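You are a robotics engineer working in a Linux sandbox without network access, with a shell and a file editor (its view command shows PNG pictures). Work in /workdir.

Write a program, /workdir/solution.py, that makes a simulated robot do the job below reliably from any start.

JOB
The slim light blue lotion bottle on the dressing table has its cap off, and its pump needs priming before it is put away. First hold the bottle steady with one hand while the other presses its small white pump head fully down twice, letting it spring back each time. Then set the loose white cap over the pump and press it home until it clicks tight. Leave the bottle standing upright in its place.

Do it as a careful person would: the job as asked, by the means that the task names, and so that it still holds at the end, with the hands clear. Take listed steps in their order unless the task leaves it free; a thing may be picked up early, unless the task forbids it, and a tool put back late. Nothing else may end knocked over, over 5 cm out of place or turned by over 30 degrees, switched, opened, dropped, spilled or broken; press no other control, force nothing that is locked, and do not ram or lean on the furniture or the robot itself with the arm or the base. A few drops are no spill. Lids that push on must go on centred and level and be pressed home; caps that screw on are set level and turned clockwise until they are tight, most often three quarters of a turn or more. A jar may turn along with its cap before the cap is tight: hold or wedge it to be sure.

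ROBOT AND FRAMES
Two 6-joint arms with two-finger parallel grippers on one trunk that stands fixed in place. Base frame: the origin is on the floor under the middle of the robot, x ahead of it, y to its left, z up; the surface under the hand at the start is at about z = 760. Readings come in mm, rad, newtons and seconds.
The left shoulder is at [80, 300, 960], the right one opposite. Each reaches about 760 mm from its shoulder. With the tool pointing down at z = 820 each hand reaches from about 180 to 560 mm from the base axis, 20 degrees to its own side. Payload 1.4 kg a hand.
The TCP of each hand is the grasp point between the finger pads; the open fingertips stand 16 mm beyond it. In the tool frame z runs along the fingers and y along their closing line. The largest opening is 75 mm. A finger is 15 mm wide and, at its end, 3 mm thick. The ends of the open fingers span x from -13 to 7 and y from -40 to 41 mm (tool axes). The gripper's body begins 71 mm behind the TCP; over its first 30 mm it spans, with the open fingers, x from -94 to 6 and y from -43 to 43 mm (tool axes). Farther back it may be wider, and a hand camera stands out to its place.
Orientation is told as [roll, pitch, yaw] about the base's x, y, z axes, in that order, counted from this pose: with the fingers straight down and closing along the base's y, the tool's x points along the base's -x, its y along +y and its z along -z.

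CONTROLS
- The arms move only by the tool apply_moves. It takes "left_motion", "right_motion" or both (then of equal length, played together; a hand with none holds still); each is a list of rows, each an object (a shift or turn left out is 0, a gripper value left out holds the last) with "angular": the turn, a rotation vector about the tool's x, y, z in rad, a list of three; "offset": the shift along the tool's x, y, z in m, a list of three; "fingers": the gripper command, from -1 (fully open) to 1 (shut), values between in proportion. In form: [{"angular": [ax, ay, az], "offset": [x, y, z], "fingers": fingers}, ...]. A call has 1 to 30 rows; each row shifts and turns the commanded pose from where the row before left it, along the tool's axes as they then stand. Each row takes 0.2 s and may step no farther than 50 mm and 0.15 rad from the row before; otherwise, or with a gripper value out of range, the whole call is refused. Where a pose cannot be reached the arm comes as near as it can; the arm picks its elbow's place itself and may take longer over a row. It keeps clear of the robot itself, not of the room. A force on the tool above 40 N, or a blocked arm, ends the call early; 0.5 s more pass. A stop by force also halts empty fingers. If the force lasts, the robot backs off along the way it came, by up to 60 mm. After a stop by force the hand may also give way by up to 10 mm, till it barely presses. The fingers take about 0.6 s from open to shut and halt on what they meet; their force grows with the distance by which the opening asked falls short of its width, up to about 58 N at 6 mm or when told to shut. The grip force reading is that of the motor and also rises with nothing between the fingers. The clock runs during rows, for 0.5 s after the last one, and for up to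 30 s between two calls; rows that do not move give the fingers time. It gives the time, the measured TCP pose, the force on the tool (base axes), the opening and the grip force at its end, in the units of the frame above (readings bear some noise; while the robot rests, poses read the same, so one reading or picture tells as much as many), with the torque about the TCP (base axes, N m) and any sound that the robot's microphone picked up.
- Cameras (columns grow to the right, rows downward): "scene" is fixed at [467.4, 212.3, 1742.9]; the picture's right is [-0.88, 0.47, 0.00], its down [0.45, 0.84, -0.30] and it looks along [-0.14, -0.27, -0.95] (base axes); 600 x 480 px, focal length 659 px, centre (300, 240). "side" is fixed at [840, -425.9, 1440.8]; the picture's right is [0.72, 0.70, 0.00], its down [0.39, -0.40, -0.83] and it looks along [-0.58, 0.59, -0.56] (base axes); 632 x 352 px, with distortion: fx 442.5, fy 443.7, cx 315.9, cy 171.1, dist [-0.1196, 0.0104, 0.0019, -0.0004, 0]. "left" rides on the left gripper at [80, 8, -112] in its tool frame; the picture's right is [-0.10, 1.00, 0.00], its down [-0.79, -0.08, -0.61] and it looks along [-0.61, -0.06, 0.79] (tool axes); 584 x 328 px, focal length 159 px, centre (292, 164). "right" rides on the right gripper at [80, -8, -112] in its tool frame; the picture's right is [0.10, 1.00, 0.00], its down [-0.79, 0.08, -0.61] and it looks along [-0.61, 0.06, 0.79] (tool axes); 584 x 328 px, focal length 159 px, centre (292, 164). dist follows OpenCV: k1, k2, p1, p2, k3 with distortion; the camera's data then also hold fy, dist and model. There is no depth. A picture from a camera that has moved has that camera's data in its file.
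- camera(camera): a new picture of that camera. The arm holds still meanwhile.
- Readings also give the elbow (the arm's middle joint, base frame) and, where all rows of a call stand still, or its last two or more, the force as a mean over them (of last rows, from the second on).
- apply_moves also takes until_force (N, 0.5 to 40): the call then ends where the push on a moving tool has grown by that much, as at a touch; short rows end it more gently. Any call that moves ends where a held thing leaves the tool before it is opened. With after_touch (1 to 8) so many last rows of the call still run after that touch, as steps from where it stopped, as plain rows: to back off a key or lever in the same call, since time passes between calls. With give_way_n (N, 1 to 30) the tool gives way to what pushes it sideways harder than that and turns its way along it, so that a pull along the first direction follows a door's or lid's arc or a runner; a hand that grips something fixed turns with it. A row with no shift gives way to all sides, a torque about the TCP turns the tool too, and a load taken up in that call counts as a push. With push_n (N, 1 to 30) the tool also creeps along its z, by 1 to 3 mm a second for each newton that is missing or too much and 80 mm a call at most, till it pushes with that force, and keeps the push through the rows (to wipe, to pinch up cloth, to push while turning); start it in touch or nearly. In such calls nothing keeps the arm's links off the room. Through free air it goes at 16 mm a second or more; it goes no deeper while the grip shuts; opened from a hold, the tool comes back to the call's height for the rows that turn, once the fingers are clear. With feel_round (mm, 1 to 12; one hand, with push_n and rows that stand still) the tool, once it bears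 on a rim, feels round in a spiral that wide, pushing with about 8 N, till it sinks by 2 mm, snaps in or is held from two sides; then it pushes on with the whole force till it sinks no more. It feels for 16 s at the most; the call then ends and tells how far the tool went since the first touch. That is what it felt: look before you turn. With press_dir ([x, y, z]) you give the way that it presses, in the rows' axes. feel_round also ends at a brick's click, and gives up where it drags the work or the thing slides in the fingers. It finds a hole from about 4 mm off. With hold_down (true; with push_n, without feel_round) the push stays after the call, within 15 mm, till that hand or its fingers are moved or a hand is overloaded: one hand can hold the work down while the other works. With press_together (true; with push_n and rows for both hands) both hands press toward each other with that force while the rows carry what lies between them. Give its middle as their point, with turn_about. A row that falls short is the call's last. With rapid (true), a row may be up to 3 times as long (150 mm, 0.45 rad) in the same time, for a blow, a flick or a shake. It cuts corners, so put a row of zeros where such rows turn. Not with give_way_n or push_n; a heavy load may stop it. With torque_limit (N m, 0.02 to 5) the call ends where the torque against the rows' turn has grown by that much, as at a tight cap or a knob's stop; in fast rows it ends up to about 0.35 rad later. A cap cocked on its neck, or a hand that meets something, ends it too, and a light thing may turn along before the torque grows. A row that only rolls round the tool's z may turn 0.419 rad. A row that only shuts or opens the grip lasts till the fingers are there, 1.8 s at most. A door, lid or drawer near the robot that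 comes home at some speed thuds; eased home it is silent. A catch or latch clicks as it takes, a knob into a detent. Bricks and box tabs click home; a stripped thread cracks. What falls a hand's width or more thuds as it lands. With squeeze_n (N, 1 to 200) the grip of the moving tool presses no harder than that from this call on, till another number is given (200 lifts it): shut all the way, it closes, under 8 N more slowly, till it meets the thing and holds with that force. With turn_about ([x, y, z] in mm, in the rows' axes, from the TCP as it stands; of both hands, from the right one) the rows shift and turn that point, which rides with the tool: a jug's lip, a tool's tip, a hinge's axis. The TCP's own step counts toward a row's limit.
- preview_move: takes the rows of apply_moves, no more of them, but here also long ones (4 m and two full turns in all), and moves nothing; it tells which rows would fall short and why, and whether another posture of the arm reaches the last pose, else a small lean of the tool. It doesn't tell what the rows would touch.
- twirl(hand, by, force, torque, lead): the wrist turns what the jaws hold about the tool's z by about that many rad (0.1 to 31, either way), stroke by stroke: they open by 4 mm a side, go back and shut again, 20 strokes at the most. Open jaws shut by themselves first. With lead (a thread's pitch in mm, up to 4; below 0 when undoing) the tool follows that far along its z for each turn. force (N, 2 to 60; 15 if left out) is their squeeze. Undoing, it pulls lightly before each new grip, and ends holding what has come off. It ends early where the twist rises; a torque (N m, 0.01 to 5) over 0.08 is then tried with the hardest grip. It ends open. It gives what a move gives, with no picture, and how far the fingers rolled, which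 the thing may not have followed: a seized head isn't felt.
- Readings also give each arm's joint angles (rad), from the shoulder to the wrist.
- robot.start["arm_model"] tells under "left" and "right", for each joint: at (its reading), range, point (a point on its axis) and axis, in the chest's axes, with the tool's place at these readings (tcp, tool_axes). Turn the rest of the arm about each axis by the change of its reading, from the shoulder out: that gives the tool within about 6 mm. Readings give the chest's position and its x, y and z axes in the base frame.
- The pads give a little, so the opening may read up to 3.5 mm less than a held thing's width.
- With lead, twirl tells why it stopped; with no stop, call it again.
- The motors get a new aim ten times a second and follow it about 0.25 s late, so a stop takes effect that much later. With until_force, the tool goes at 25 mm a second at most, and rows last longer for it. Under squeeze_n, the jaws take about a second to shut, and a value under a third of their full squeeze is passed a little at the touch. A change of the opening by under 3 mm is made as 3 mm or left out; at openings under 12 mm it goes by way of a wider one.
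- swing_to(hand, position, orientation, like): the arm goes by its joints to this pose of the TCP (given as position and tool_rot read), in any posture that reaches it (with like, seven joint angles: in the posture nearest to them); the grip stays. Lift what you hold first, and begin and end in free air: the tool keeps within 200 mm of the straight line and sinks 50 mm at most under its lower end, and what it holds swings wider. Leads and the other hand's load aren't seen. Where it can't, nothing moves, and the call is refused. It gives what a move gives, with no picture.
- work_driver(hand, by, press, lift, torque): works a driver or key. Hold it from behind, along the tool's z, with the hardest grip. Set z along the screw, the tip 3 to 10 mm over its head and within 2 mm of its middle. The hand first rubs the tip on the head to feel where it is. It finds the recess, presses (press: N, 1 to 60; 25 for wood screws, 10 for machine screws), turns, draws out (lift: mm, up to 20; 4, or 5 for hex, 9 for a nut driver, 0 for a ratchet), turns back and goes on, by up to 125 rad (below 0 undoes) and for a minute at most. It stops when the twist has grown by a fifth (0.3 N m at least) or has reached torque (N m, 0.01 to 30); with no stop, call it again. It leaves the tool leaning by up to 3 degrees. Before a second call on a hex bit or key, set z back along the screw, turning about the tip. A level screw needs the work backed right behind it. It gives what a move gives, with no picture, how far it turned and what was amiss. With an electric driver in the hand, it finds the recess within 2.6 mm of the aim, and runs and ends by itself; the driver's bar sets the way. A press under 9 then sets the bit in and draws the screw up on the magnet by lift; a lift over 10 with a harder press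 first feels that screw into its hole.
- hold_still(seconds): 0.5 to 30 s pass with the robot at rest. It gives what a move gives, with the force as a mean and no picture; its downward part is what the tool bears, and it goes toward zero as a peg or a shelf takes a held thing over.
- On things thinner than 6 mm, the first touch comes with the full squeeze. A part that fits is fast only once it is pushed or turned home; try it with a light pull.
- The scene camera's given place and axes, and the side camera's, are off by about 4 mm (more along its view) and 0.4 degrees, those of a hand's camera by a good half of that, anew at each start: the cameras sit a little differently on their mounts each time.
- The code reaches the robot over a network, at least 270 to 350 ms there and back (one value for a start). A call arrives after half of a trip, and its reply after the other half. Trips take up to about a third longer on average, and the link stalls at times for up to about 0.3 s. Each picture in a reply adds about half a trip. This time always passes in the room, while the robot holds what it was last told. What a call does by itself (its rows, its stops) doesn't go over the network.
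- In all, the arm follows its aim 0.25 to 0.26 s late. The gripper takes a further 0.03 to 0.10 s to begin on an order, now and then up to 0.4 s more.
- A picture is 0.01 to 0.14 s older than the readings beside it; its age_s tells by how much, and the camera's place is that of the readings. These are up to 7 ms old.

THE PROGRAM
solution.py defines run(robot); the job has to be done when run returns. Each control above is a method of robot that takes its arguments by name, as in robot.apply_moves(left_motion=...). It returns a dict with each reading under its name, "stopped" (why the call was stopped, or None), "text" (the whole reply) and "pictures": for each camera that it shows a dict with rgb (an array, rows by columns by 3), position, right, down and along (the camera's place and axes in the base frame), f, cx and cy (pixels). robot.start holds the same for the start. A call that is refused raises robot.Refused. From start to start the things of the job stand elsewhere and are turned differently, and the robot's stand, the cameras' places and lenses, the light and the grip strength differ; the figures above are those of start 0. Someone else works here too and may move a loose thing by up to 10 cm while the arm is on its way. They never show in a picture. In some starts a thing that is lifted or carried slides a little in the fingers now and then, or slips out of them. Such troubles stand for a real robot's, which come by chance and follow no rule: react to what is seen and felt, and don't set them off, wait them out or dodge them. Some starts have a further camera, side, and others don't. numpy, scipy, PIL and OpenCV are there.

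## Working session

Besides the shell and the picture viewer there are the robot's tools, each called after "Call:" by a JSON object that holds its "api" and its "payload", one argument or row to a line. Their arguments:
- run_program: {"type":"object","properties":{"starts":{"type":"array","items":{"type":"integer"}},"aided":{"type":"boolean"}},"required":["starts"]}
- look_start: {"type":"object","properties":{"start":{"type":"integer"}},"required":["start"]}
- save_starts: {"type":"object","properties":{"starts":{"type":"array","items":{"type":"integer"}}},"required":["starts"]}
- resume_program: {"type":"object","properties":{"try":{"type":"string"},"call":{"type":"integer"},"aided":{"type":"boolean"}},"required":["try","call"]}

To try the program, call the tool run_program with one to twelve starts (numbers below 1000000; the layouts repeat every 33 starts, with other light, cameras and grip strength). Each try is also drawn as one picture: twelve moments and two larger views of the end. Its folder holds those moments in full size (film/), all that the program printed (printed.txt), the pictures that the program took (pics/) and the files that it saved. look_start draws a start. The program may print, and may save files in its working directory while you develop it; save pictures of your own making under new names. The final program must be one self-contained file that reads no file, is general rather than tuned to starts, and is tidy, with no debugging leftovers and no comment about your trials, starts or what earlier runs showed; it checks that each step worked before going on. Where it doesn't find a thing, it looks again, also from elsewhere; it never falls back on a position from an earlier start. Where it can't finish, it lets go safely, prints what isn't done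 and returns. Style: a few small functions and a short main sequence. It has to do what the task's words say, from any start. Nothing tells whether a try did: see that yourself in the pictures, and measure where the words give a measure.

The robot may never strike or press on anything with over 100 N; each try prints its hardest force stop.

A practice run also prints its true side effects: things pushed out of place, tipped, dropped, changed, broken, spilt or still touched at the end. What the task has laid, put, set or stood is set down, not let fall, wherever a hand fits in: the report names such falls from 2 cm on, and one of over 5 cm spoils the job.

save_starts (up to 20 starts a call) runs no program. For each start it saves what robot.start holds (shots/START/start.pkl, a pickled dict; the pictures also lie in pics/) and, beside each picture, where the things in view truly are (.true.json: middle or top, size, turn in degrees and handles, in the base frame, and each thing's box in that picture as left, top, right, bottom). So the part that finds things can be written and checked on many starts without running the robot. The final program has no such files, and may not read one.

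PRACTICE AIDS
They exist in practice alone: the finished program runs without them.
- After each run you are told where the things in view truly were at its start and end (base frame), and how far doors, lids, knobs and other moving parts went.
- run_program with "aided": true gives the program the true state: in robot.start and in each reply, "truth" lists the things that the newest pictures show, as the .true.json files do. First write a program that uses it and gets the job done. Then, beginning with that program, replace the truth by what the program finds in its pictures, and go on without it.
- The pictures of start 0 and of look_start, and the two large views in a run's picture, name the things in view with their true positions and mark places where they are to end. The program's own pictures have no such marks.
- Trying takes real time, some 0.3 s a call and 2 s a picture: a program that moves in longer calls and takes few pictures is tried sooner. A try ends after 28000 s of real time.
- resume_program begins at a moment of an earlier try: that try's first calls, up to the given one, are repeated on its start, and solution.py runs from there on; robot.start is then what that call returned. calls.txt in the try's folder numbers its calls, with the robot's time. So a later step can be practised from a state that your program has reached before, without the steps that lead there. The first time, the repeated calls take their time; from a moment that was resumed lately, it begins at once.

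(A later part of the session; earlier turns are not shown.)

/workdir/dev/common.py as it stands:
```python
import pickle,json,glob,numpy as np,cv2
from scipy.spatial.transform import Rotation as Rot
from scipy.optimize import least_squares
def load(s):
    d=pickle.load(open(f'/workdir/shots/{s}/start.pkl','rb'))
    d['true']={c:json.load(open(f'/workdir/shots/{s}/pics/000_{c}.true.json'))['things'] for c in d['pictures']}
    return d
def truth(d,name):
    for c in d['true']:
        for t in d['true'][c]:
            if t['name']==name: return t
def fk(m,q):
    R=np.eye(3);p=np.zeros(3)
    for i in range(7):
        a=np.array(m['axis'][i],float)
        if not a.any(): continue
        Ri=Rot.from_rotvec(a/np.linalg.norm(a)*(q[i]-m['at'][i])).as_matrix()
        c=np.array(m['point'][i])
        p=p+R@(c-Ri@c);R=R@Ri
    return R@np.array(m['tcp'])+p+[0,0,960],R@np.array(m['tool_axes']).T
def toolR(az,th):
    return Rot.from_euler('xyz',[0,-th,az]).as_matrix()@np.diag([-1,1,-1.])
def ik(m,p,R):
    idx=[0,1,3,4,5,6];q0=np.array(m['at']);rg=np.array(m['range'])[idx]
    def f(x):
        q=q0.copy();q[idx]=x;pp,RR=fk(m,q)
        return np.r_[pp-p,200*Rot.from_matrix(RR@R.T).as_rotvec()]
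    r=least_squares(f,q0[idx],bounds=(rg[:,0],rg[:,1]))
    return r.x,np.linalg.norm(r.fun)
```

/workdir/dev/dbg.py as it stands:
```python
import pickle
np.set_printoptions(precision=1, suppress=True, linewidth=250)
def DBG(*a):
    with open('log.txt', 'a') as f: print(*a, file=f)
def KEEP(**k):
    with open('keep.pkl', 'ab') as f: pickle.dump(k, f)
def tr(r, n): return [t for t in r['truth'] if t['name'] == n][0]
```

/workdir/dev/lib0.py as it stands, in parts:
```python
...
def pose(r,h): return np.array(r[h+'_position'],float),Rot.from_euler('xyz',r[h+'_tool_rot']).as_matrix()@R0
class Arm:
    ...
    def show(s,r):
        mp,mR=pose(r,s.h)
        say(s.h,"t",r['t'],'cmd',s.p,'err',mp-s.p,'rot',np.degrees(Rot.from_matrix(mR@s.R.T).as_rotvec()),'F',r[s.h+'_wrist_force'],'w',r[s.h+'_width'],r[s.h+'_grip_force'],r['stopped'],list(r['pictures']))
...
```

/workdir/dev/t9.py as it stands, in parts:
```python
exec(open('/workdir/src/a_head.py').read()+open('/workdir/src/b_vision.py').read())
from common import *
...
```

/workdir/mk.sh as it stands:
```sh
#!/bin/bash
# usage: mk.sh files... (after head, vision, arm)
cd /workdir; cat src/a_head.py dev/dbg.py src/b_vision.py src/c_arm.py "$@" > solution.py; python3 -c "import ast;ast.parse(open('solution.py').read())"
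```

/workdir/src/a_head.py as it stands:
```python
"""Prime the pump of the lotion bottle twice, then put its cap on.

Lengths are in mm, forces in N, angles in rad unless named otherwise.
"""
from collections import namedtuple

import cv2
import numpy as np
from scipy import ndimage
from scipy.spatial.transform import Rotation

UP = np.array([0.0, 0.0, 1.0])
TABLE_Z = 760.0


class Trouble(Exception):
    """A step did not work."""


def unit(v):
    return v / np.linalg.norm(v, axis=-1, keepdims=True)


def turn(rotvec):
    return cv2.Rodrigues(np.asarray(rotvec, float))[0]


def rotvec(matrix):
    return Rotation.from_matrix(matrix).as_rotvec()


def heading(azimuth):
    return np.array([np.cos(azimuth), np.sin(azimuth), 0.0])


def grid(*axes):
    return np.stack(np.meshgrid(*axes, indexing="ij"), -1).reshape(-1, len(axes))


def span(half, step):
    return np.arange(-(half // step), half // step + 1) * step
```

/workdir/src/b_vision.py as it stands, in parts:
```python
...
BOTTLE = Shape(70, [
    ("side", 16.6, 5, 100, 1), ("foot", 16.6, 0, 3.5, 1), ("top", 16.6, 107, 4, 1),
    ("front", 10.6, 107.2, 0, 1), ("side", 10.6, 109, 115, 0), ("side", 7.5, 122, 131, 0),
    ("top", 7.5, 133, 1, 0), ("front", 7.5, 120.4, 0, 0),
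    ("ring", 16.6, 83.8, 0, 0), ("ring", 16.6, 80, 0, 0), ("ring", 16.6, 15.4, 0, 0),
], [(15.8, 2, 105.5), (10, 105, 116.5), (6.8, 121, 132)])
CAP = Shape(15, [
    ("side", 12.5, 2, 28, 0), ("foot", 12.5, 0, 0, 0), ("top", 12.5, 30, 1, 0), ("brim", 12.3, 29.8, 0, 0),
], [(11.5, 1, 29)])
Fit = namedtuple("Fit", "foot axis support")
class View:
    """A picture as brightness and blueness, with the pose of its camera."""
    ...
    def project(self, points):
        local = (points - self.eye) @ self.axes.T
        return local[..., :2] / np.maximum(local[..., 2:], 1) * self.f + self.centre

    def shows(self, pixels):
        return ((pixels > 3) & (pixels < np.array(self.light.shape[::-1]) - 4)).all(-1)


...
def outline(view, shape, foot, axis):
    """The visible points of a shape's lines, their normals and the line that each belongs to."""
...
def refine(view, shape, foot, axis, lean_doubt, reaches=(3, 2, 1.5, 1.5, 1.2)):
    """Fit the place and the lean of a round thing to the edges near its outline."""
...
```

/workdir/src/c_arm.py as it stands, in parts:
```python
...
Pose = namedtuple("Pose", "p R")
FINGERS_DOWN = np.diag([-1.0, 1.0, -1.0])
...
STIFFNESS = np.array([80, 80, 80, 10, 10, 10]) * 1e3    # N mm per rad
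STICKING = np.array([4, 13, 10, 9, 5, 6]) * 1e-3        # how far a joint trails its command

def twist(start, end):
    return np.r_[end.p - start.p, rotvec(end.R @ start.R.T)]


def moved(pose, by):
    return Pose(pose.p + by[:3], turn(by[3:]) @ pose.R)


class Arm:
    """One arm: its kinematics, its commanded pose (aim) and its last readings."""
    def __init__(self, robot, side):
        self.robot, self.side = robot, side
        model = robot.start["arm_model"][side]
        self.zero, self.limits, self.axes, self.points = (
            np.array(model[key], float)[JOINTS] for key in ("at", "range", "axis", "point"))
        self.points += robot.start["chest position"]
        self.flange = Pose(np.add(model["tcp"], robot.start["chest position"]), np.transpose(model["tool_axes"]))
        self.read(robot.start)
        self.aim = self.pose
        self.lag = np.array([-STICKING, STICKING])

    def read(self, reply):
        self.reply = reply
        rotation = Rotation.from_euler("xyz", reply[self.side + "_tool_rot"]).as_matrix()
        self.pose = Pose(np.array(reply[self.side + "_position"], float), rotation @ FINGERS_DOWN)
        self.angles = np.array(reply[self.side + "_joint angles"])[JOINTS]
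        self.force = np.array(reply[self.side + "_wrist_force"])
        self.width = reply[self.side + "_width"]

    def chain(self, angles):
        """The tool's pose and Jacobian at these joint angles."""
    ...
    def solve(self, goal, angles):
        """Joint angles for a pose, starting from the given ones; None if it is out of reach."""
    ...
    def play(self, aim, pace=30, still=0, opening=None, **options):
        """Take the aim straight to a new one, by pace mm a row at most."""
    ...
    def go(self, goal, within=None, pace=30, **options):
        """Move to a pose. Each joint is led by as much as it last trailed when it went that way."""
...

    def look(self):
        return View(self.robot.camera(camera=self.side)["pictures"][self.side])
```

```bash
cd /workdir; cat runs/009_start1/log.txt | sed 's/  */ /g' | cut -c1-220
```

```text
arr cmd [0. 0. 0.] pos [0. 2.4 2.2] qc [-0. -0. -0. 0. 0. 0.] q [-2.2 -4.8 -3.3 7.7 9. 8.5] qr [-2.3 -3.3 -5.4 9. 8.3 6.8] F [-3.6 1.4 -0.7] 4.6
still cmd [0. 0. 0.] pos [-0.2 2.2 2.4] qc [-0. -0. -0. 0. 0. 0.] q [-2.3 -4.1 -5.3 10.3 6.4 5.1] qr [-2.3 -3.3 -5.4 9. 8.3 4.8] F [-2.2 0.8 -0.5] 5.6
still cmd [0. 0. 0.] pos [-0.2 2.1 2.4] qc [-0. -0. -0. 0. 0. 0.] q [-2. -3.9 -5.5 10.2 6.5 5.3] qr [-2.3 -3.3 -5.4 9. 8.3 4.8] F [-1.6 0.4 -1.2] 6.7
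still cmd [0. 0. 0.] pos [-0.2 2.1 2.3] qc [-0. -0. -0. 0. 0. 0.] q [-2. -4. -5.1 9.8 6.5 5.3] qr [-2.3 -3.3 -5.4 9. 8.3 4.8] F [-2.3 1.8 0.6] 7.7
still cmd [0. 0. 0.] pos [-0.1 2.1 2.3] qc [-0. -0. -0. 0. 0. 0.] q [-2.1 -3.6 -5.6 10. 6.5 5.2] qr [-2.3 -3.3 -5.4 9. 8.3 4.8] F [-2.1 1.2 0. ] 8.8
still cmd [0. 0. 0.] pos [-0.1 2.1 2.3] qc [-0. -0. -0. 0. 0. 0.] q [-2.1 -3.6 -5.6 10. 6.5 5.2] qr [-2.3 -3.3 -5.4 9. 8.3 4.8] F [-1.4 0.5 -1.2] 9.8
hold cmd [0. 0. 0.] pos [-0.1 2. 2.3] qc [-0. -0. -0. 0. 0. 0.] q [-1.9 -3.4 -5.8 10. 6.6 5.4] qr [-2.3 -3.3 -5.4 9. 8.3 4.8] F [-1.7 1.3 0.2] 12.7
hold cmd [0. 0. 0.] pos [-0.1 1.9 2.3] qc [-0. -0. -0. 0. 0. 0.] q [-1.7 -3.3 -6. 9.9 6.7 5.6] qr [-2.3 -3.3 -5.4 9. 6.3 4.8] F [-1.8 0.4 -0.3] 15.5
z cmd [ 0. 0. -1.] pos [0. 2. 2.4] qc [-0. -0.1 4.1 -4. 0. -0. ] q [-1.7 -3.5 -6. 9.9 7.3 4.3] qr [-2.3 -3.3 -5.4 9. 6.3 4.8] F [1.1 0. 1.2] 16.5
z cmd [ 0. 0. -2.] pos [0.3 1.8 2.3] qc [-0. -0.2 8.2 -8. 0. -0. ] q [-1.6 -3.1 -5.6 7.8 7.6 5.6] qr [-2.3 -3.3 -5.4 7. 6.3 4.8] F [-0.8 -0.3 0.7] 17.6
z cmd [ 0. 0. -3.] pos [0.3 1.6 1.6] qc [ -0. -0.3 12.3 -12. 0. -0. ] q [-1.5 -4.3 -0.2 1.7 6.4 4.9] qr [-2.3 -3.3 -2.4 2. 6.3 4.8] F [ 0.7 -0.6 1.8] 18.6
z cmd [ 0. 0. -4.] pos [0.5 1.4 1.5] qc [ -0. -0.4 16.5 -16. 0. -0. ] q [-1.3 -3.2 -1.2 1.6 6.6 5.1] qr [-0.3 -3.3 -2.4 -0. 6.3 4.8] F [0.8 0. 1.7] 19.6
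z cmd [ 0. 0. -5.] pos [ 0.3 1.7 -1.7] qc [ -0. -0.6 20.6 -20. 0. -0. ] q [ -1.5 -4.1 12.2 -10. 7.2 6. ] qr [-2.3 -3.3 10.6 -8. 6.3 4.8] F [ 1.4 -0.6 1.9] 20.7
z cmd [ 0. 0. -6.] pos [ 0.6 1.8 -2.1] qc [ -0. -0.7 24.7 -24. 0. -0. ] q [ -2.1 -3.1 12.3 -10.8 6.5 4.1] qr [ -2.3 -3.3 11.6 -10. 6.3 3.8] F [0.8 0. 1.7] 21.8
z cmd [ 0. 0. -7.] pos [ 0.5 1.4 -2.2] qc [ -0. -0.8 28.8 -28. 0. -0. ] q [ -1.1 -2.9 12.5 -11.5 7.1 4.9] qr [ -2.3 -3.3 11.6 -12. 6.3 3.8] F [0.2 0.5 1.5] 22.8
z cmd [ 0. 0. -8.] pos [ 0.5 1.1 -2.7] qc [ -0. -0.9 32.9 -32. 0. -0. ] q [ -0.6 -3.2 15.4 -15. 6.6 4.2] qr [ -0.3 -3.3 15.6 -15. 6.3 3.8] F [ 1. -1. 2.9] 23.8
z cmd [ 0. 0. -9.] pos [ 0.1 1.3 -5.4] qc [ -0. -1. 37. -36. 0. -0.] q [ -0.8 -4.1 26.8 -24.2 6.4 5. ] qr [ -0.3 -3.3 24.6 -22. 6.3 3.8] F [0.9 0.5 0.9] 24.9
z cmd [ 0. 0. -10.] pos [ 0.3 1.7 -5.8] qc [ -0. -1.1 41.1 -40. 0. -0. ] q [ -1.6 -4.5 28.9 -26.2 6.8 4.5] qr [ -2.3 -3.3 25.6 -24. 6.3 3.8] F [ 0.1 -0.5 2. ] 25.9
z cmd [ 0. 0. -11.] pos [ 0.5 1.7 -6.7] qc [ -0. -1.2 45.3 -44. 0. -0. ] q [ -2.5 -4.7 33.7 -31.7 4.1 2.8] qr [ -2.3 -3.3 31.6 -29. 6.3 3.8] F [ 1.5 -0.1 2.3] 26.9
z cmd [ 0. 0. -12.] pos [ 0.7 1.7 -7.4] qc [ -0. -1.3 49.4 -48. 0. -0. ] q [ -2.7 -4.1 35.6 -34.2 3.9 2.7] qr [ -2.3 -3.3 32.6 -33. 6.3 3.8] F [ 0.7 -0.2 2.3] 27.9
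z cmd [ 0. 0. -13.] pos [ 0.9 1.3 -7.5] qc [ -0. -1.4 53.5 -52. 0. -0. ] q [ -1.3 -3.7 35.7 -36.1 6.6 4.2] qr [ -2.3 -3.3 34.6 -34. 6.3 3.8] F [ 1.8 -1.1 2.3] 29.0
z cmd [ 0. 0. -14.] pos [ 0.1 1.1 -10.4] qc [ -0. -1.5 57.6 -56.1 0. -0. ] q [ -0. -4.8 47.6 -44.9 7.4 4.3] qr [ -0.3 -3.3 45.6 -43. 6.3 3.8] F [-1.6 0.5 1. ] 30.1
z cmd [ 0. 0. -13.] pos [ 0.3 1.3 -10.3] qc [ -0. -1.4 53.5 -52. 0. -0. ] q [ -0.7 -4.3 46.6 -44.1 7. 3.8] qr [ -0.3 -3.3 45.6 -43. 6.3 3.8] F [-0.5 0.1 0.4] 31.1
z cmd [ 0. 0. -12.] pos [ 0.4 1.5 -10.3] qc [ -0. -1.3 49.4 -48. 0. -0. ] q [ -1.2 -4.3 46.4 -43.8 6.6 3.3] qr [ -0.3 -3.3 43.6 -43. 6.3 3.8] F [-3.2 1.2 -2.1] 32.1
z cmd [ 0. 0. -11.] pos [ 0.4 1.6 -10.1] qc [ -0. -1.2 45.3 -44. 0. -0. ] q [ -1.4 -4.4 45.8 -43. 6.5 3.1] qr [ -2.3 -3.3 43.6 -43. 6.3 3.8] F [-0.8 0.8 1.1] 33.2
z cmd [ 0. 0. -10.] pos [ 0.2 1.2 -10.2] qc [ -0. -1.1 41.1 -40. 0. -0. ] q [ -0.4 -4.6 46.5 -43.9 7.2 4. ] qr [ -0.3 -3.3 43.6 -41. 6.3 3.8] F [-3.7 0.7 -2. ] 34.2
z cmd [ 0. 0. -9.] pos [ 0.1 1.6 -10.1] qc [ -0. -1. 37. -36. 0. -0.] q [ -1.1 -3.6 43.7 -39.5 7. 4. ] qr [ -2.3 -3.3 41.6 -38. 6.3 3.8] F [-3.6 1.9 -0.9] 35.3
z cmd [ 0. 0. -8.] pos [ 0. 1.4 -8.7] qc [ -0. -0.9 32.9 -32. 0. -0. ] q [ -1.1 -4.7 40.6 -37. 5.5 3.9] qr [ -0.3 -3.3 36.6 -34. 6.3 3.8] F [-3.3 1.6 -2.3] 36.4
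z cmd [ 0. 0. -7.] pos [ 0. 1.8 -8.8] qc [ -0. -0.8 28.8 -28. 0. -0. ] q [ -1.4 -4.1 39.2 -34.4 6.8 3.7] qr [ -2.3 -3.3 36.6 -33. 6.3 3.8] F [-2.9 1.5 -2.8] 37.4
z cmd [ 0. 0. -6.] pos [ 0.7 1.5 -5.6] qc [ -0. -0.7 24.7 -24. 0. -0. ] q [ -2.1 -2.8 26.3 -25.3 4.8 2.8] qr [ -2.3 -3.3 24.6 -24. 6.3 3.8] F [-4.4 1.4 -2.6] 38.4
z cmd [ 0. 0. -5.] pos [ 0.6 1.7 -5.7] qc [ -0. -0.6 20.6 -20. 0. -0. ] q [ -1.9 -3.3 26.8 -25. 6.2 2.8] qr [ -2.3 -3.3 24.6 -22. 6.3 3.8] F [-3.2 1.2 -2.3] 39.5
z cmd [ 0. 0. -4.] pos [ 0.5 1.8 -4.8] qc [ -0. -0.4 16.5 -16. 0. -0. ] q [ -1.9 -1.8 20.2 -17.5 6.5 3.3] qr [ -2.3 -1.3 20.6 -17. 6.3 3.8] F [-3.6 0.6 -2.8] 40.5
z cmd [ 0. 0. -3.] pos [ 0.1 1.4 -4.7] qc [ -0. -0.3 12.3 -12. 0. -0. ] q [ -1. -2.2 20.2 -16.9 5.8 2.4] qr [ -0.3 -1.3 18.6 -17. 6.3 3.8] F [-6.7 3.4 -2.9] 41.5
z cmd [ 0. 0. -2.] pos [ 0.3 1.8 -3.2] qc [-0. -0.2 8.2 -8. 0. -0. ] q [ -1.7 -2.4 14.6 -11.5 6.6 3.4] qr [ -2.3 -1.3 11.6 -10. 6.3 3.8] F [-4.6 2.2 -2. ] 42.6
z cmd [ 0. 0. -1.] pos [ 0.3 2.1 -2.4] qc [-0. -0.1 4.1 -4. 0. -0. ] q [-2.4 -2.7 11.9 -8.2 6.2 2.9] qr [-2.3 -1.3 10.6 -7. 6.3 3.8] F [-3.1 0.5 -1.8] 43.7
z cmd [0. 0. 0.] pos [ 0.1 1.5 -1.4] qc [-0. -0. -0. 0. 0. 0.] q [-1.2 -1.9 6.8 -3.6 5.7 2.2] qr [-0.3 -1.3 6.6 -5. 6.3 3.8] F [-2.6 1.5 -1.5] 44.8
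y cmd [-0.8 -0.5 0. ] pos [ 0.1 1.3 -0.4] qc [ 2. -2.4 3.3 -1.6 1.3 1.7] q [-1.2 -3. 5.3 -3.1 4.9 3. ] qr [-0.3 -1.3 1.6 -0. 6.3 3.8] F [-3.9 1.6 -2. ] 45.8
y cmd [-1.7 -1.1 0. ] pos [ 0. 1.2 -0.3] qc [ 4.1 -4.8 6.7 -3.3 2.6 3.4] q [-1.2 -2.6 4.3 -1.8 3.6 1.3] qr [-0.3 -3.3 3.6 -1. 6.3 3.8] F [-0.6 0.6 -0.7] 46.9
y cmd [-2.5 -1.6 0. ] pos [-0.2 1. -0.2] qc [ 6.1 -7.1 10. -4.9 3.9 5.1] q [-0.5 -3.1 4.6 -1.8 4. 1.9] qr [-0.3 -3.3 3.6 -1. 6.3 3.8] F [1.7 0.2 1.4] 48.0
y cmd [-3.4 -2.2 0. ] pos [-0.8 -0.3 -0.1] qc [ 8.2 -9.5 13.4 -6.5 5.3 6.8] q [ 2.8 -3.1 4.4 -2.3 5.5 3.8] qr [ 2.7 -3.3 3.6 -1. 6.3 3.8] F [ 1.9 -0.4 0. ] 49.1
y cmd [-4.2 -2.7 0. ] pos [-1.2 -0.8 -0.1] qc [ 10.2 -11.9 16.7 -8.1 6.6 8.5] q [ 3.9 -3.3 4.6 -2.1 4.9 3.1] qr [ 4.7 -3.3 3.6 -1. 6.3 3.8] F [ 2.4 -0.7 0.8] 50.1
y cmd [-5.1 -3.2 0. ] pos [-2.5 -1.2 -1. ] qc [ 12.3 -14.3 20.1 -9.8 7.9 10.2] q [ 5.9 -5.3 9.7 -2.9 5.2 3.6] qr [ 6.7 -3.3 6.6 -1. 6.3 3.8] F [ 4.2 -0.3 1.2] 51.2
y cmd [-5.9 -3.8 0. ] pos [-3.9 -2.6 -2.8] qc [ 14.3 -16.7 23.4 -11.4 9.2 11.9] q [ 9.6 -3.5 12.2 -2.5 5.4 5.2] qr [ 9.7 -3.3 11.6 -1. 6.3 6.8] F [ 4.7 -1.1 0.7] 52.3
y cmd [-6.7 -4.3 0. ] pos [-4.6 -3.5 -2.9] qc [ 16.4 -19.1 26.8 -13. 10.5 13.6] q [12. -4.4 13.9 -3.8 6.4 8.5] qr [11.7 -5.3 11.6 -1. 6.3 8.8] F [ 4. -0.8 1.3] 53.4
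y cmd [-7.6 -4.9 0. ] pos [-5.3 -3.5 -3.6] qc [ 18.4 -21.4 30.1 -14.6 11.8 15.3] q [12.2 -5.4 17.3 -4.5 5.1 7.9] qr [11.7 -5.3 15.6 -1. 6.3 8.8] F [ 5.2 -1.9 1.3] 54.5
y cmd [-8.4 -5.4 0. ] pos [-6.5 -5.1 -3.7] qc [ 20.5 -23.8 33.5 -16.3 13.1 17. ] q [16.4 -4.7 15.7 -1.8 6.3 11.6] qr [14.7 -5.3 15.6 -3. 6.3 11.8] F [ 5.7 -1.3 1.1] 55.5
y cmd [-7.6 -4.9 0. ] pos [-6.3 -4.9 -3.8] qc [ 18.4 -21.4 30.1 -14.6 11.8 15.3] q [15.7 -4.2 15.4 -1.8 5.8 11.1] qr [14.7 -5.3 15.6 -1. 6.3 10.8] F [ 2.7 -0.8 1.5] 56.6
y cmd [-6.7 -4.3 0. ] pos [-5.5 -3.7 -3.5] qc [ 16.4 -19.1 26.8 -13. 10.5 13.6] q [12.9 -6. 17.8 -5. 6.3 11.5] qr [13.7 -5.3 15.6 -3. 6.3 10.8] F [-0.1 1. 0.1] 57.6
y cmd [-5.9 -3.8 0. ] pos [-5.2 -3.2 -3.5] qc [ 14.3 -16.7 23.4 -11.4 9.2 11.9] q [11.5 -5.6 17.2 -4.3 5.4 10.3] qr [11.7 -5.3 15.6 -3. 6.3 10.8] F [-0.1 0.5 -0.5] 58.6
y cmd [-5.1 -3.2 0. ] pos [-5.2 -3.1 -3.7] qc [ 12.3 -14.3 20.1 -9.8 7.9 10.2] q [12.1 -6.1 18.4 -5.3 8.4 12.3] qr [11.7 -5.3 15.6 -3. 6.3 10.8] F [-0.4 -0.2 -1.1] 59.7
y cmd [-4.2 -2.7 0. ] pos [-5.1 -2.9 -3.6] qc [ 10.2 -11.9 16.7 -8.1 6.6 8.5] q [11.6 -6. 17.8 -4.7 8. 11.9] qr [11.7 -5.3 15.6 -3. 6.3 10.8] F [ 0.7 -0.9 0.6] 60.7
y cmd [-3.4 -2.2 0. ] pos [-4.9 -2.8 -3.6] qc [ 8.2 -9.5 13.4 -6.5 5.3 6.8] q [11.2 -5.4 17. -4.3 7.8 11.5] qr [11.7 -5.3 15.6 -3. 6.3 10.8] F [-1.2 0.4 -2. ] 61.8
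y cmd [-2.5 -1.6 0. ] pos [-4.3 -1.9 -3.5] qc [ 6.1 -7.1 10. -4.9 3.9 5.1] q [ 8.6 -4.4 15.2 -2.6 6.1 9.4] qr [ 7.7 -5.3 13.6 -1. 6.3 8.8] F [-5.9 1.7 -2.7] 62.9
y cmd [-1.7 -1.1 0. ] pos [-3.6 -2.3 -2.5] qc [ 4.1 -4.8 6.7 -3.3 2.6 3.4] q [ 9. -3.5 11.1 -2.3 7. 9.3] qr [ 7.7 -3.3 10.6 -1. 6.3 8.8] F [-4.1 1.1 -2.2] 63.9
y cmd [-0.8 -0.5 0. ] pos [-2.2 -0.9 -1.6] qc [ 2. -2.4 3.3 -1.6 1.3 1.7] q [ 5.1 -3.2 8.2 -1.8 6.4 7.4] qr [ 4.7 -3.3 8.6 -1. 6.3 6.8] F [-3.7 1.2 -1.8] 65.0
y cmd [0. 0. 0.] pos [-2. -0.8 -0.6] qc [-0. -0. -0. 0. 0. 0.] q [ 4.7 -4.4 6.9 -1.4 5.8 6.4] qr [ 4.7 -3.3 4.6 -0. 6.3 6.8] F [-3.8 0.5 -0.2] 66.0
up cmd [ 0. 0. 15.] pos [-1.1 -1.1 16.1] qc [ -0. 1.7 -61.7 60.1 -0. 0. ] q [ 4.6 -4. -56.9 55.9 6.3 6.6] qr [ 4.7 -1.3 -61.4 58. 6.3 6.8] F [-8.1 1.9 -4.9] 67.1
down cmd [0. 0. 0.] pos [-0.2 -0.1 4.8] qc [-0. -0. -0. 0. 0. 0.] q [ 2.2 -2.4 -15.5 15. 6.5 4.1] qr [ 2.7 -3.3 -16.4 14. 6.3 3.8] F [ 0.1 -1.5 2.3] 68.7
up cmd [ 0. 0. 15.] pos [-0.9 0.3 16.1] qc [ -0. 1.7 -61.7 60.1 -0. 0. ] q [ 2. -4.4 -57.6 59.2 6.4 3.9] qr [ 0.7 -1.3 -61.4 62. 6.3 3.8] F [-5.9 1.8 -3.9] 69.8
down cmd [0. 0. 0.] pos [-0.3 -0.1 4.8] qc [-0. -0. -0. 0. 0. 0.] q [ 1.9 -4.1 -12. 11.7 5.1 3.1] qr [ 2.7 -1.3 -14.4 13. 6.3 3.8] F [ 0.6 -1. 1.5] 71.4
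up cmd [ 0. 0. 15.] pos [-1.2 0.9 13.6] qc [ -0. 1.7 -61.7 60.1 -0. 0. ] q [ 0.4 -2.7 -51.8 56.8 3.6 1.5] qr [ 0.7 -1.3 -54.4 58. 4.3 3.8] F [-8.4 2. -4. ] 72.5
down cmd [0. 0. 0.] pos [-0.5 0.2 2.7] qc [-0. -0. -0. 0. 0. 0.] q [ 1.4 -2.4 -7.8 9.6 4.6 2.6] qr [ 0.7 -3.3 -9.4 11. 6.3 3.8] F [ 1.5 -1.4 0.9] 74.2
up cmd [ 0. 0. 15.] pos [-0.9 0.6 14.1] qc [ -0. 1.7 -61.7 60.1 -0. 0. ] q [ 1.2 -3.8 -50.9 53.6 5.8 4.2] qr [ 0.7 -1.3 -56.4 56. 4.3 1.8] F [-7.2 2.3 -4.1] 75.4
down cmd [0. 0. 0.] pos [-0.3 0.2 2.7] qc [-0. -0. -0. 0. 0. 0.] q [ 1.8 -2.7 -7.2 8.2 6.7 3.4] qr [ 0.7 -3.3 -7.4 9. 4.3 3.8] F [ 4. -1.2 2.9] 77.1
t: 77.1
left_position: [479.7, 60.2, 1012.7]
left_tool_rot: [0.004, -0.784, -0.998]
left_wrist_force: [4.0, -1.2, 2.9]
left_ft_torque: [0.03, 0.05, 0.04]
left_width: 75.0
left_grip_force: 0.0
left_joint angles: [0.422, 0.342, 0.0, 1.431, 0.67, 1.178, -0.429]
left_elbow: [159.2, 254.9, 1208.8]
right_position: [397.4, -302.7, 884.4]
right_tool_rot: [-0.005, 0.0, 0.0]
right_wrist_force: [0.0, 0.5, 0.1]
right_ft_torque: [0.0, 0.01, 0.01]
right_width: 75.0
right_grip_force: 0.1
right_joint angles: [-0.005, 0.468, 0.0, 1.628, 1.045, 1.576, -0.005]
right_elbow: [199.0, -301.1, 1196.0]
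left joints allow a turn about the tool's z of: [1.571, -2.443]
chest position: [0.1, 0.0, 960.2]
chest axes: [[1.0, 0.0, 0.0], [0.0, 1.0, 0.0], [0.0, 0.0, 1.0]]
```

```bash
cd /workdir; cat > dev/t10.py <<'EOF'
import re,numpy as np
np.set_printoptions(precision=1,suppress=True,linewidth=200)
for f in('008_start1','008_start7'):
  for side in('left','right'):
    D=[]
    for l in open(f'/workdir/runs/{f}/log.txt'):
        if not l.startswith('go '+side): continue
        a=[np.array(x.split(),float) for x in re.findall(r'\[([^\]]*)\]',l)]
        way,short,err,lo,hi=a
        lead=np.where(way>.5,hi,np.where(way<-.5,lo,(lo+hi)/2))
        D.append((way,short,lead+short))
    W,S,L=map(np.array,zip(*D));mv=W-S
    for nm,lo,hi in(('small',1.5,12),('mid',12,60),('big',60,1e9)):
        o=[]
        for j in range(6):
            u=L[(mv[:,j]>lo)&(mv[:,j]<hi),j];d=L[(-mv[:,j]>lo)&(-mv[:,j]<hi),j]
            o.append(f"{d.mean():5.1f}±{d.std():.1f} {u.mean():5.1f}±{u.std():.1f}")
        print(f,side[0],nm,' | '.join(o))
EOF
python3 dev/t10.py 2>/dev/null
```

```text
008_start1 l small  -0.1±2.1   3.2±1.2 | -11.4±2.1   8.0±2.0 |  -6.3±6.0   2.4±4.9 |  -2.4±4.8   2.0±4.7 |  -1.1±2.9   2.3±1.8 |  -2.6±1.9   4.4±2.4
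008_start1 l mid   nan±nan   3.2±0.0 |   nan±nan  12.0±2.0 |  -4.7±4.7  -0.0±3.9 |  -0.5±0.1   2.4±4.9 |   nan±nan   0.5±0.0 |  -9.4±0.0   3.4±0.0
008_start1 l big  -2.9±0.8   0.1±0.0 |   nan±nan   2.8±6.8 |  -7.3±5.9   9.3±0.0 |  -8.9±0.2   0.5±2.4 |  -7.3±1.6   3.0±0.0 |  -4.3±0.0   7.9±2.9
008_start1 r small  -0.5±1.6   1.6±1.8 | -14.6±2.2   5.4±5.8 |  -3.4±4.1   3.6±7.6 |  -2.5±6.3   4.8±3.9 |  -1.7±3.2   0.5±3.0 |  -3.8±2.4   2.8±2.2
008_start1 r mid  -2.9±0.1   3.8±0.9 |   nan±nan   6.4±3.1 |  -4.1±4.0   1.1±5.0 |  -1.8±4.6   3.4±5.6 |  -3.8±2.0   0.1±0.0 |  -6.7±0.0   6.7±0.0
008_start1 r big  -4.3±0.3   3.9±0.0 | -12.1±1.3   6.3±5.6 |  -9.6±3.9  12.2±0.5 |  -6.1±4.8   2.6±0.6 |  -8.1±0.6   4.2±0.0 |  -4.9±0.0   3.4±2.7
008_start7 l small   0.3±2.5   2.5±2.0 | -15.9±3.4   8.1±3.9 |  -6.2±8.1   7.2±3.8 |  -2.2±4.8   2.9±5.9 |  -0.3±3.6   2.3±4.1 |   0.6±2.5   2.5±3.2
008_start7 l mid   nan±nan   4.0±0.0 | -12.5±0.0  11.4±5.7 |  -4.8±6.5   4.9±7.9 |  -2.8±3.6   0.3±6.0 |  -3.1±1.6   nan±nan |  -2.1±0.0   2.3±0.0
008_start7 l big  -4.5±1.7   2.6±0.0 |   nan±nan   0.6±7.4 |  -4.1±10.1  12.7±0.0 | -15.9±3.4   3.5±5.6 | -11.3±1.8   4.4±0.0 |  -6.2±0.0   7.5±1.1
008_start7 r small  -1.4±2.5   1.4±1.4 | -12.4±2.6   9.3±5.0 |  -5.9±7.2   1.7±6.2 |  -1.1±5.0   3.9±5.7 |  -3.0±3.7   0.6±3.5 |  -2.3±2.8   2.3±2.2
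008_start7 r mid  -4.8±0.8   5.3±0.0 | -13.3±0.0  13.4±5.4 |  -9.7±8.1   2.0±5.9 |  -0.8±3.7   7.3±7.7 |  -3.3±4.6   1.5±4.3 |  -6.2±0.0   3.3±0.0
008_start7 r big  -2.8±0.8   3.7±0.0 | -11.9±1.0   8.1±6.5 | -12.6±1.8   8.7±0.8 |  -3.9±0.6   5.7±1.7 |  -8.6±1.0   8.3±0.0 |  -3.7±0.0   3.8±3.2
```

```bash
cd /workdir/dev; python3 -c "
from common import *
np.set_printoptions(precision=0,suppress=True,linewidth=200)
for s in range(40):
    d=load(s);b=truth(d,'face lotion bottle')['centre'];c=truth(d,'face lotion bottle cap')['centre'];p=d['pictures']['scene']
    print(s,np.array(p['position']),round(p['f']),p['rgb'].shape[:2],'side' in d['pictures'],b[:2],c[:2],round(np.hypot(b[0]-c[0],b[1]-c[1])),np.array(d['left_position']),d['pictures']['left']['rgb'].shape[:2],round(d['pictures']['left']['f']))
"
```

```text
0 [ 467.  212. 1743.] 659 (480, 600) True [477.0, 45.0] [490.0, 100.0] 57 [396. 301. 885.] (328, 584) 159
1 [ 155.   38. 1760.] 659 (480, 600) True [449.0, 39.0] [490.0, 100.0] 73 [394. 300. 887.] (328, 584) 159
2 [  49.  -53. 1763.] 659 (480, 600) True [369.0, -144.0] [440.0, 50.0] 207 [395. 303. 887.] (328, 584) 159
3 [ 104.    4. 1759.] 659 (480, 600) True [432.0, -73.0] [440.0, 50.0] 123 [397. 298. 884.] (328, 584) 159
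4 [ 245.  159. 1742.] 559 (480, 600) True [526.0, -175.0] [540.0, 50.0] 225 [396. 302. 885.] (328, 584) 159
5 [ 248.    6. 1758.] 659 (480, 600) True [591.0, 119.0] [540.0, 100.0] 54 [398. 302. 886.] (328, 584) 159
6 [ 162.   78. 1732.] 659 (480, 600) True [564.0, 73.0] [490.0, 100.0] 79 [398. 299. 886.] (328, 584) 159
7 [ 316. -122. 1766.] 641 (480, 600) True [550.0, 9.0] [440.0, 50.0] 117 [395. 300. 887.] (328, 584) 159
8 [ 232.  -99. 1760.] 659 (480, 600) True [538.0, -13.0] [440.0, 0.0] 99 [397. 303. 886.] (328, 584) 159
9 [  90. -100. 1716.] 659 (480, 600) True [542.0, -31.0] [440.0, 0.0] 107 [399. 299. 886.] (328, 584) 159
10 [ 262.   66. 1765.] 659 (480, 600) True [506.0, 18.0] [490.0, 100.0] 84 [397. 299. 885.] (328, 584) 159
11 [ 153.   33. 1728.] 659 (480, 600) True [563.0, -151.0] [540.0, 50.0] 202 [397. 303. 885.] (328, 584) 159
12 [ 230.   -0. 1779.] 659 (480, 600) True [455.0, -28.0] [440.0, 100.0] 129 [394. 302. 894.] (328, 584) 159
13 [ 176.  147. 1724.] 642 (480, 600) True [576.0, -91.0] [490.0, 0.0] 125 [398. 298. 884.] (328, 584) 159
14 [ 273.  171. 1748.] 659 (480, 600) True [524.0, -16.0] [540.0, 50.0] 68 [399. 303. 886.] (328, 584) 159
15 [ 174. -163. 1763.] 659 (480, 600) True [422.0, -18.0] [440.0, 50.0] 70 [398. 303. 886.] (328, 584) 159
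16 [ 250.  137. 1751.] 659 (480, 600) True [546.0, 88.0] [490.0, 100.0] 57 [399. 303. 887.] (328, 584) 159
17 [ 261.   60. 1762.] 659 (480, 600) True [510.0, -64.0] [540.0, 50.0] 118 [398. 297. 886.] (328, 584) 159
18 [ 316. -168. 1766.] 580 (480, 600) True [432.0, -92.0] [490.0, 50.0] 153 [397. 301. 886.] (328, 584) 159
19 [ 179.  154. 1728.] 659 (480, 600) True [564.0, 46.0] [490.0, 50.0] 74 [399. 301. 885.] (328, 584) 159
20 [ 554.  196. 1728.] 659 (480, 600) True [420.0, 49.0] [490.0, 50.0] 70 [396. 301. 885.] (328, 584) 159
21 [ 242.    7. 1776.] 659 (480, 600) True [439.0, -74.0] [490.0, 100.0] 181 [398. 298. 886.] (328, 584) 159
22 [  78.   78. 1741.] 659 (480, 600) True [425.0, -53.0] [490.0, 0.0] 84 [399. 303. 885.] (328, 584) 159
23 [ 140.  208. 1757.] 659 (480, 600) True [363.0, 76.0] [440.0, 100.0] 81 [394. 297. 887.] (328, 584) 159
24 [ 308. -173. 1756.] 632 (480, 600) True [503.0, -9.0] [540.0, 50.0] 70 [397. 303. 885.] (328, 584) 159
25 [  48.   76. 1732.] 659 (480, 600) True [412.0, 7.0] [490.0, 50.0] 89 [400. 303. 885.] (328, 584) 159
26 [ 236.  280. 1731.] 659 (480, 600) True [393.0, -74.0] [490.0, 50.0] 157 [398. 299. 885.] (328, 584) 159
27 [ 247. -136. 1748.] 639 (480, 600) True [601.0, 32.0] [490.0, 50.0] 112 [397. 301. 884.] (328, 584) 159
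28 [ 225.   17. 1799.] 596 (480, 600) True [364.0, -109.0] [440.0, 50.0] 176 [397. 301. 885.] (328, 584) 159
29 [ 168.  -59. 1766.] 659 (480, 600) True [411.0, -60.0] [490.0, 50.0] 135 [398. 298. 885.] (328, 584) 159
30 [ 261.  257. 1714.] 659 (480, 600) True [554.0, -155.0] [540.0, 50.0] 205 [394. 298. 888.] (328, 584) 159
31 [ 320.   61. 1784.] 659 (480, 600) True [398.0, -30.0] [490.0, 100.0] 159 [398. 299. 885.] (328, 584) 159
32 [ 235.  -10. 1764.] 659 (480, 600) True [552.0, 3.0] [440.0, 50.0] 121 [398. 300. 885.] (328, 584) 159
33 [ 340.   58. 1778.] 659 (480, 600) True [477.0, 45.0] [490.0, 100.0] 57 [397. 299. 886.] (328, 584) 159
34 [ 130.  -32. 1752.] 659 (480, 600) True [449.0, 39.0] [490.0, 100.0] 73 [394. 301. 887.] (328, 584) 159
35 [ 487.  -93. 1766.] 659 (480, 600) True [369.0, -144.0] [440.0, 50.0] 207 [396. 301. 887.] (328, 584) 159
36 [ 340. -142. 1776.] 584 (480, 600) True [432.0, -73.0] [440.0, 50.0] 123 [397. 298. 884.] (328, 584) 159
37 [ 290. -130. 1755.] 659 (480, 600) True [526.0, -175.0] [540.0, 50.0] 225 [397. 299. 885.] (328, 584) 159
38 [ 172.  -30. 1732.] 659 (480, 600) True [591.0, 119.0] [540.0, 100.0] 54 [398. 302. 886.] (328, 584) 159
39 [ 281. -214. 1736.] 576 (480, 600) True [564.0, 73.0] [490.0, 100.0] 79 [398. 300. 885.] (328, 584) 159
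```

```bash
cd /workdir; python3 - <<'EOF'
s=open('src/c_arm.py').read()
s=s.replace('''STICKING = np.array([4, 13, 10, 9, 5, 6]) * 1e-3        # how far a joint trails its command''','''STICKING = np.array([2.5, 10, 5, 3, 2, 3]) * 1e-3       # how far a joint trails its command''')
s=s.replace("self.lag = np.array([-STICKING, STICKING])","self.sag = np.zeros(6)")
a=s.index("    def go(");b=s.index("    def look(")
s=s[:a]+'''    def go(self, goal, within=None, pace=30, load=np.zeros(3), **options):
        """Move to a pose, leading each joint by its friction and by what it yields under the load."""
        for _ in range(5):
            angles = self.solve(goal, self.angles)
            if angles is None:
                raise Trouble(f"the {self.side} hand cannot reach its place")
            jacobian = self.chain(angles)[1]
            way = np.linalg.solve(jacobian, twist(self.pose, goal))
            lead = self.sag + STICKING * np.clip(way / 0.002, -1, 1) + load @ jacobian[:3] / STIFFNESS
            aim = moved(goal, twist(self.chain(angles)[0], self.chain(angles + lead)[0]))
            if not self.play(aim, pace, **options):
                raise Trouble(f"the {self.side} hand met something: " + self.reply["stopped"])
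            error = twist(self.pose, goal)
            DBG("go", self.side, goal.p, "err", error[:3], np.degrees(error[3:]), "F", self.force, "w", self.width, "t", self.reply["t"])
            if within is None:
                return
            self.sag += 0.4 * np.clip(np.linalg.solve(jacobian, error), -0.01, 0.01)
            if np.linalg.norm(error[:3]) < within:
                return

'''+s[b:]
s=s.replace('''        return View(self.robot.camera(camera=self.side)["pictures"][self.side])''','''        reply = self.robot.camera(camera=self.side)
        view = View(reply["pictures"][self.side]); view.picture = reply["pictures"][self.side]; view.truth = reply.get("truth")
        return view''')
open('src/c_arm.py','w').write(s)
EOF
cat > dev/x_common.py <<'EOF'
rad = np.radians
def stance(azimuth, tilt, height, back=0, tip=np.zeros(3)):
    R = turn(azimuth * UP) @ turn([0, -tilt, 0]) @ FINGERS_DOWN
    return Pose(height * UP - back * heading(azimuth) - R @ tip, R)

def at(fit, local):
    lean = turn(np.cross(UP, fit.axis))
    return Pose(fit.foot + lean @ local.p, lean @ local.R)

def locate(view, shape, guess, doubt, lean_doubt):
    ray = unit(guess.foot + shape.middle * guess.axis - view.eye)
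    side = unit(np.cross(ray, guess.axis))
    contrast, steps = (blue_contrast, (2.5, 4, 10)) if shape is BOTTLE else (edge_contrast, (1.2, 1.2, 10))
    shifts = grid(*(span(doubt, step) for step in steps)) @ [side, np.cross(side, ray), ray]
    found = []
    for roll in span(2 * lean_doubt, 0.06):
        axis = turn(roll * ray) @ guess.axis
        foot = guess.foot + shape.middle * (guess.axis - axis)
        scores = contrast(view, *outline(view, shape, foot, axis), shifts)
        found.append((scores.max(), foot + shifts[scores.argmax()], axis))
    score, foot, axis = max(found, key=lambda item: item[0])
    fit = refine(view, shape, foot, axis, lean_doubt)
    KEEP(picture=view.picture, shape='bottle' if shape is BOTTLE else 'cap', guess=tuple(guess), doubt=doubt, lean_doubt=lean_doubt, fit=tuple(fit), truth=view.truth)
    DBG("locate", "bottle" if shape is BOTTLE else "cap", round(score, 2), "coarse", foot - guess.foot, "fine", fit.foot - foot, "->", fit.foot, np.degrees(fit.axis[:2]), round(fit.support, 2))
    return fit

BASE = {"left": np.array([60, 300, 0]), "right": np.array([60, -300, 0])}
def natural(side, p):
    d = p - BASE[side]
    return np.arctan2(d[1], d[0])
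def true_foot(reply, name):
    return np.r_[tr(reply, name)['centre'][:2], TABLE_Z]
def park(arm):
    s = 1 if arm.side == "left" else -1
    arm.go(Pose(np.array([380, s * 330, 990.]), stance(-s * 0.3, rad(35), 0).R))
def hover(arm, fit, az):
    arm.go(at(fit, stance(az, rad(45), 190, 80)))
def hold(arm, foot, az):
    fit = Fit(foot, UP, 1)
    hover(arm, fit, az); fit = locate(arm.look(), BOTTLE, fit, 40, 0.06)
    arm.go(at(fit, stance(az, rad(78), 115, 55))); fit = locate(arm.look(), BOTTLE, fit, 20, 0.04)
    arm.go(at(fit, stance(az, rad(78), 90, 20)), 3); fit = locate(arm.look(), BOTTLE, fit, 10, 0.02)
    arm.go(at(fit, stance(az, rad(78), 86, 5)), 1.5, pace=10); fit = locate(arm.look(), BOTTLE, fit, 5, 0.02)
    arm.play(arm.aim, still=6, opening=0, squeeze_n=30); DBG('grip', arm.width, arm.reply[arm.side + '_grip_force'], arm.pose.p)
    return locate(arm.look(), BOTTLE, fit, 5, 0.02)
CORNER = np.array([6, 0, 16.])
EOF
cat > dev/e3.py <<'EOF'
def run(robot):
    arms = {s: Arm(robot, s) for s in BASE}
    foot = true_foot(robot.start, 'face lotion bottle')
    w = "left" if foot[1] > 0 else "right"; h = "right" if w == "left" else "left"
    W, H = arms[w], arms[h]; s = 1 if h == "right" else -1
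    for a in arms.values(): a.go(Pose(a.pose.p + 100 * UP, a.pose.R))
    azh, azw = s * rad(70), -s * rad(55)
    hfit = hold(H, foot, azh)
    fit = Fit(foot, UP, 1)
    W.play(W.aim, opening=0)
    hover(W, fit, azw); fit = locate(W.look(), BOTTLE, fit, 40, 0.06)
    th = rad(32)
    W.go(at(fit, stance(azw, th, 155, 40, CORNER))); fit = locate(W.look(), BOTTLE, fit, 20, 0.03)
    W.go(at(fit, stance(azw, th, 141, 0, CORNER)), 1.5, pace=10); fit = locate(W.look(), BOTTLE, fit, 6, 0.02)
    top = at(fit, stance(azw, th, 133, 0, CORNER))
    W.go(at(fit, stance(azw, th, 138, 0, CORNER)), 1.2, pace=10); H.look(); W.look()
    for F in (0, 5, 10, 15, 20, 25, 28):
        W.go(at(fit, stance(azw, th, 131, 0, CORNER)), pace=8, load=-F * fit.axis, still=2)
        H.read(W.reply); v = H.look()
        DBG('F', F, 'tip', W.pose.p - top.p, W.reply[w + '_mean force'] if w + '_mean force' in W.reply else None, 'holder', H.pose.p, H.force, [(t['name'], t['centre'], t.get('slid')) for t in v.truth if 'face lotion bottle' in t['name']])
    DBG(v.truth[0:3]); W.look()
    W.go(at(fit, stance(azw, th, 138, 0, CORNER)), pace=15); H.look()
    hover(W, fit, azw)
EOF
./mk.sh dev/x_common.py dev/e3.py
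cat > dev/show.py <<'EOF'
# usage: show.py rundir [indices] : draws the kept fits
import sys,pickle
exec(open('/workdir/src/a_head.py').read()+open('/workdir/src/b_vision.py').read())
def records(d):
    out=[]
    with open(d+'/keep.pkl','rb') as f:
        while True:
            try: out.append(pickle.load(f))
            except EOFError: return out
def tile(pic,items,label='',size=300,Z=None):
    v=View(pic);P=[v.project(outline(v,sh,f[0],f[1])[0]) for sh,f in items];A=np.vstack(P)
    A=A[v.shows(A)] if v.shows(A).any() else A
    c=(A.min(0)+A.max(0))/2;half=max((A.max(0)-A.min(0)).max()*0.62,25);z=size/2/half
    sg=-1 if pic['rgb'].shape[0]<340 else 1
    M=np.array([[sg*z,0,size/2-sg*z*c[0]],[0,sg*z,size/2-sg*z*c[1]]])
    im=cv2.warpAffine(np.ascontiguousarray(pic['rgb'][...,::-1]),M,(size,size),flags=cv2.INTER_CUBIC)
    for p in np.vstack(P): cv2.circle(im,tuple(np.round(M@np.r_[p,1]).astype(int)),0,(0,0,255),-1)
    cv2.putText(im,label,(3,13),0,0.45,(0,255,255),1);return im
def sheet(ims,out,cols=5):
    ims=ims+[ims[0]*0]*(-len(ims)%cols);cv2.imwrite(out,np.vstack([np.hstack(ims[i:i+cols]) for i in range(0,len(ims),cols)]))
if __name__=='__main__':
    R=[r for r in records(sys.argv[1]) if 'fit' in r];idx=list(map(int,sys.argv[2:])) or range(len(R))
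    sheet([tile(R[i]['picture'],[(BOTTLE if R[i]['shape']=='bottle' else CAP,R[i]['fit'])],f"{i} {R[i]['fit'][2]:.2f}") for i in idx],'/tmp/m.png')
EOF
```

```text
(no output)
```

Call:
{"api": "run_program", "payload": {
  "starts": [1],
  "aided": true
}}

```text
start 1: the program ran to its end; ended at 54 s after 42 calls; force stops 0; side effects: pile face lotion is still touched; picture: runs/010_start1/film.png
truly, at the start (base frame, mm): face lotion bottle middle [449.0, 39.0, 818.0], turned 99.0 degrees; face lotion bottle pump middle [449.0, 39.0, 886.0], slid to -0.0 (shut 0.0, open 4.0); face lotion bottle cap middle [490.0, 100.0, 775.0], turned -90.0 degrees; expired clay mask jar lid middle [690.0, 240.0, 798.0], turned -90.0 degrees; honey cream jar lid middle [675.0, 415.0, 797.0], turned -75.0 degrees; expired clay mask jar middle [690.0, 240.0, 781.0], turned -90.0 degrees; honey cream jar middle [675.0, 415.0, 780.0], turned -75.0 degrees; aloe cream jar lid middle [710.0, 330.0, 803.0], turned -15.0 degrees; aloe cream jar middle [710.0, 330.0, 782.0], turned -15.0 degrees; lip balm stick cap middle [690.0, 160.0, 816.0], turned -90.0 degrees; lip balm stick middle [690.0, 160.0, 792.0], turned -90.0 degrees; shea butter jar lid middle [728.0, 389.0, 795.0], turned -16.0 degrees; shea butter jar middle [728.0, 389.0, 779.0], turned -16.0 degrees; give-away box middle [750.0, -270.0, 805.0], turned -92.0 degrees; enzyme mask jar lid middle [752.0, 294.0, 783.0], turned 5.0 degrees; lip balm stick cap middle [710.0, 110.0, 816.0], turned -70.0 degrees
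truly, at the end (base frame, mm): face lotion bottle middle [448.0, 40.0, 818.0], turned 99.0 degrees; face lotion bottle pump middle [448.0, 40.0, 887.0], slid to -0.0 (shut 0.0, open 4.0); face lotion bottle cap middle [490.0, 100.0, 775.0], turned -90.0 degrees; lip balm stick cap middle [690.0, 160.0, 816.0], turned -90.0 degrees; lip balm stick cap middle [710.0, 110.0, 816.0], turned -70.0 degrees; lip balm stick middle [690.0, 160.0, 792.0], turned -90.0 degrees; lip balm stick middle [710.0, 110.0, 792.0], turned -70.0 degrees; square bin middle [740.0, -30.0, 787.0], turned -87.0 degrees; expired clay mask jar lid middle [690.0, 240.0, 798.0], turned -90.0 degrees; expired clay mask jar middle [690.0, 240.0, 781.0], turned -90.0 degrees; cooling gel jar lid middle [767.0, 107.0, 798.0], turned -22.0 degrees; cooling gel jar middle [767.0, 107.0, 780.0], turned -22.0 degrees; lip salve pot lid middle [755.0, 180.0, 777.0], turned -60.0 degrees; lip salve pot middle [755.0, 180.0, 769.0], turned -60.0 degrees; travel bottle cap middle [820.0, 120.0, 835.0], turned -90.0 degrees; travel bottle middle [820.0, 120.0, 797.0], turned -90.0 degrees
truly, parts that move: face lotion bottle pump slides from 0 (shut) to 4 (open) mm: -0 at the start, -0 to 4 on the way, -0 at the end
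```

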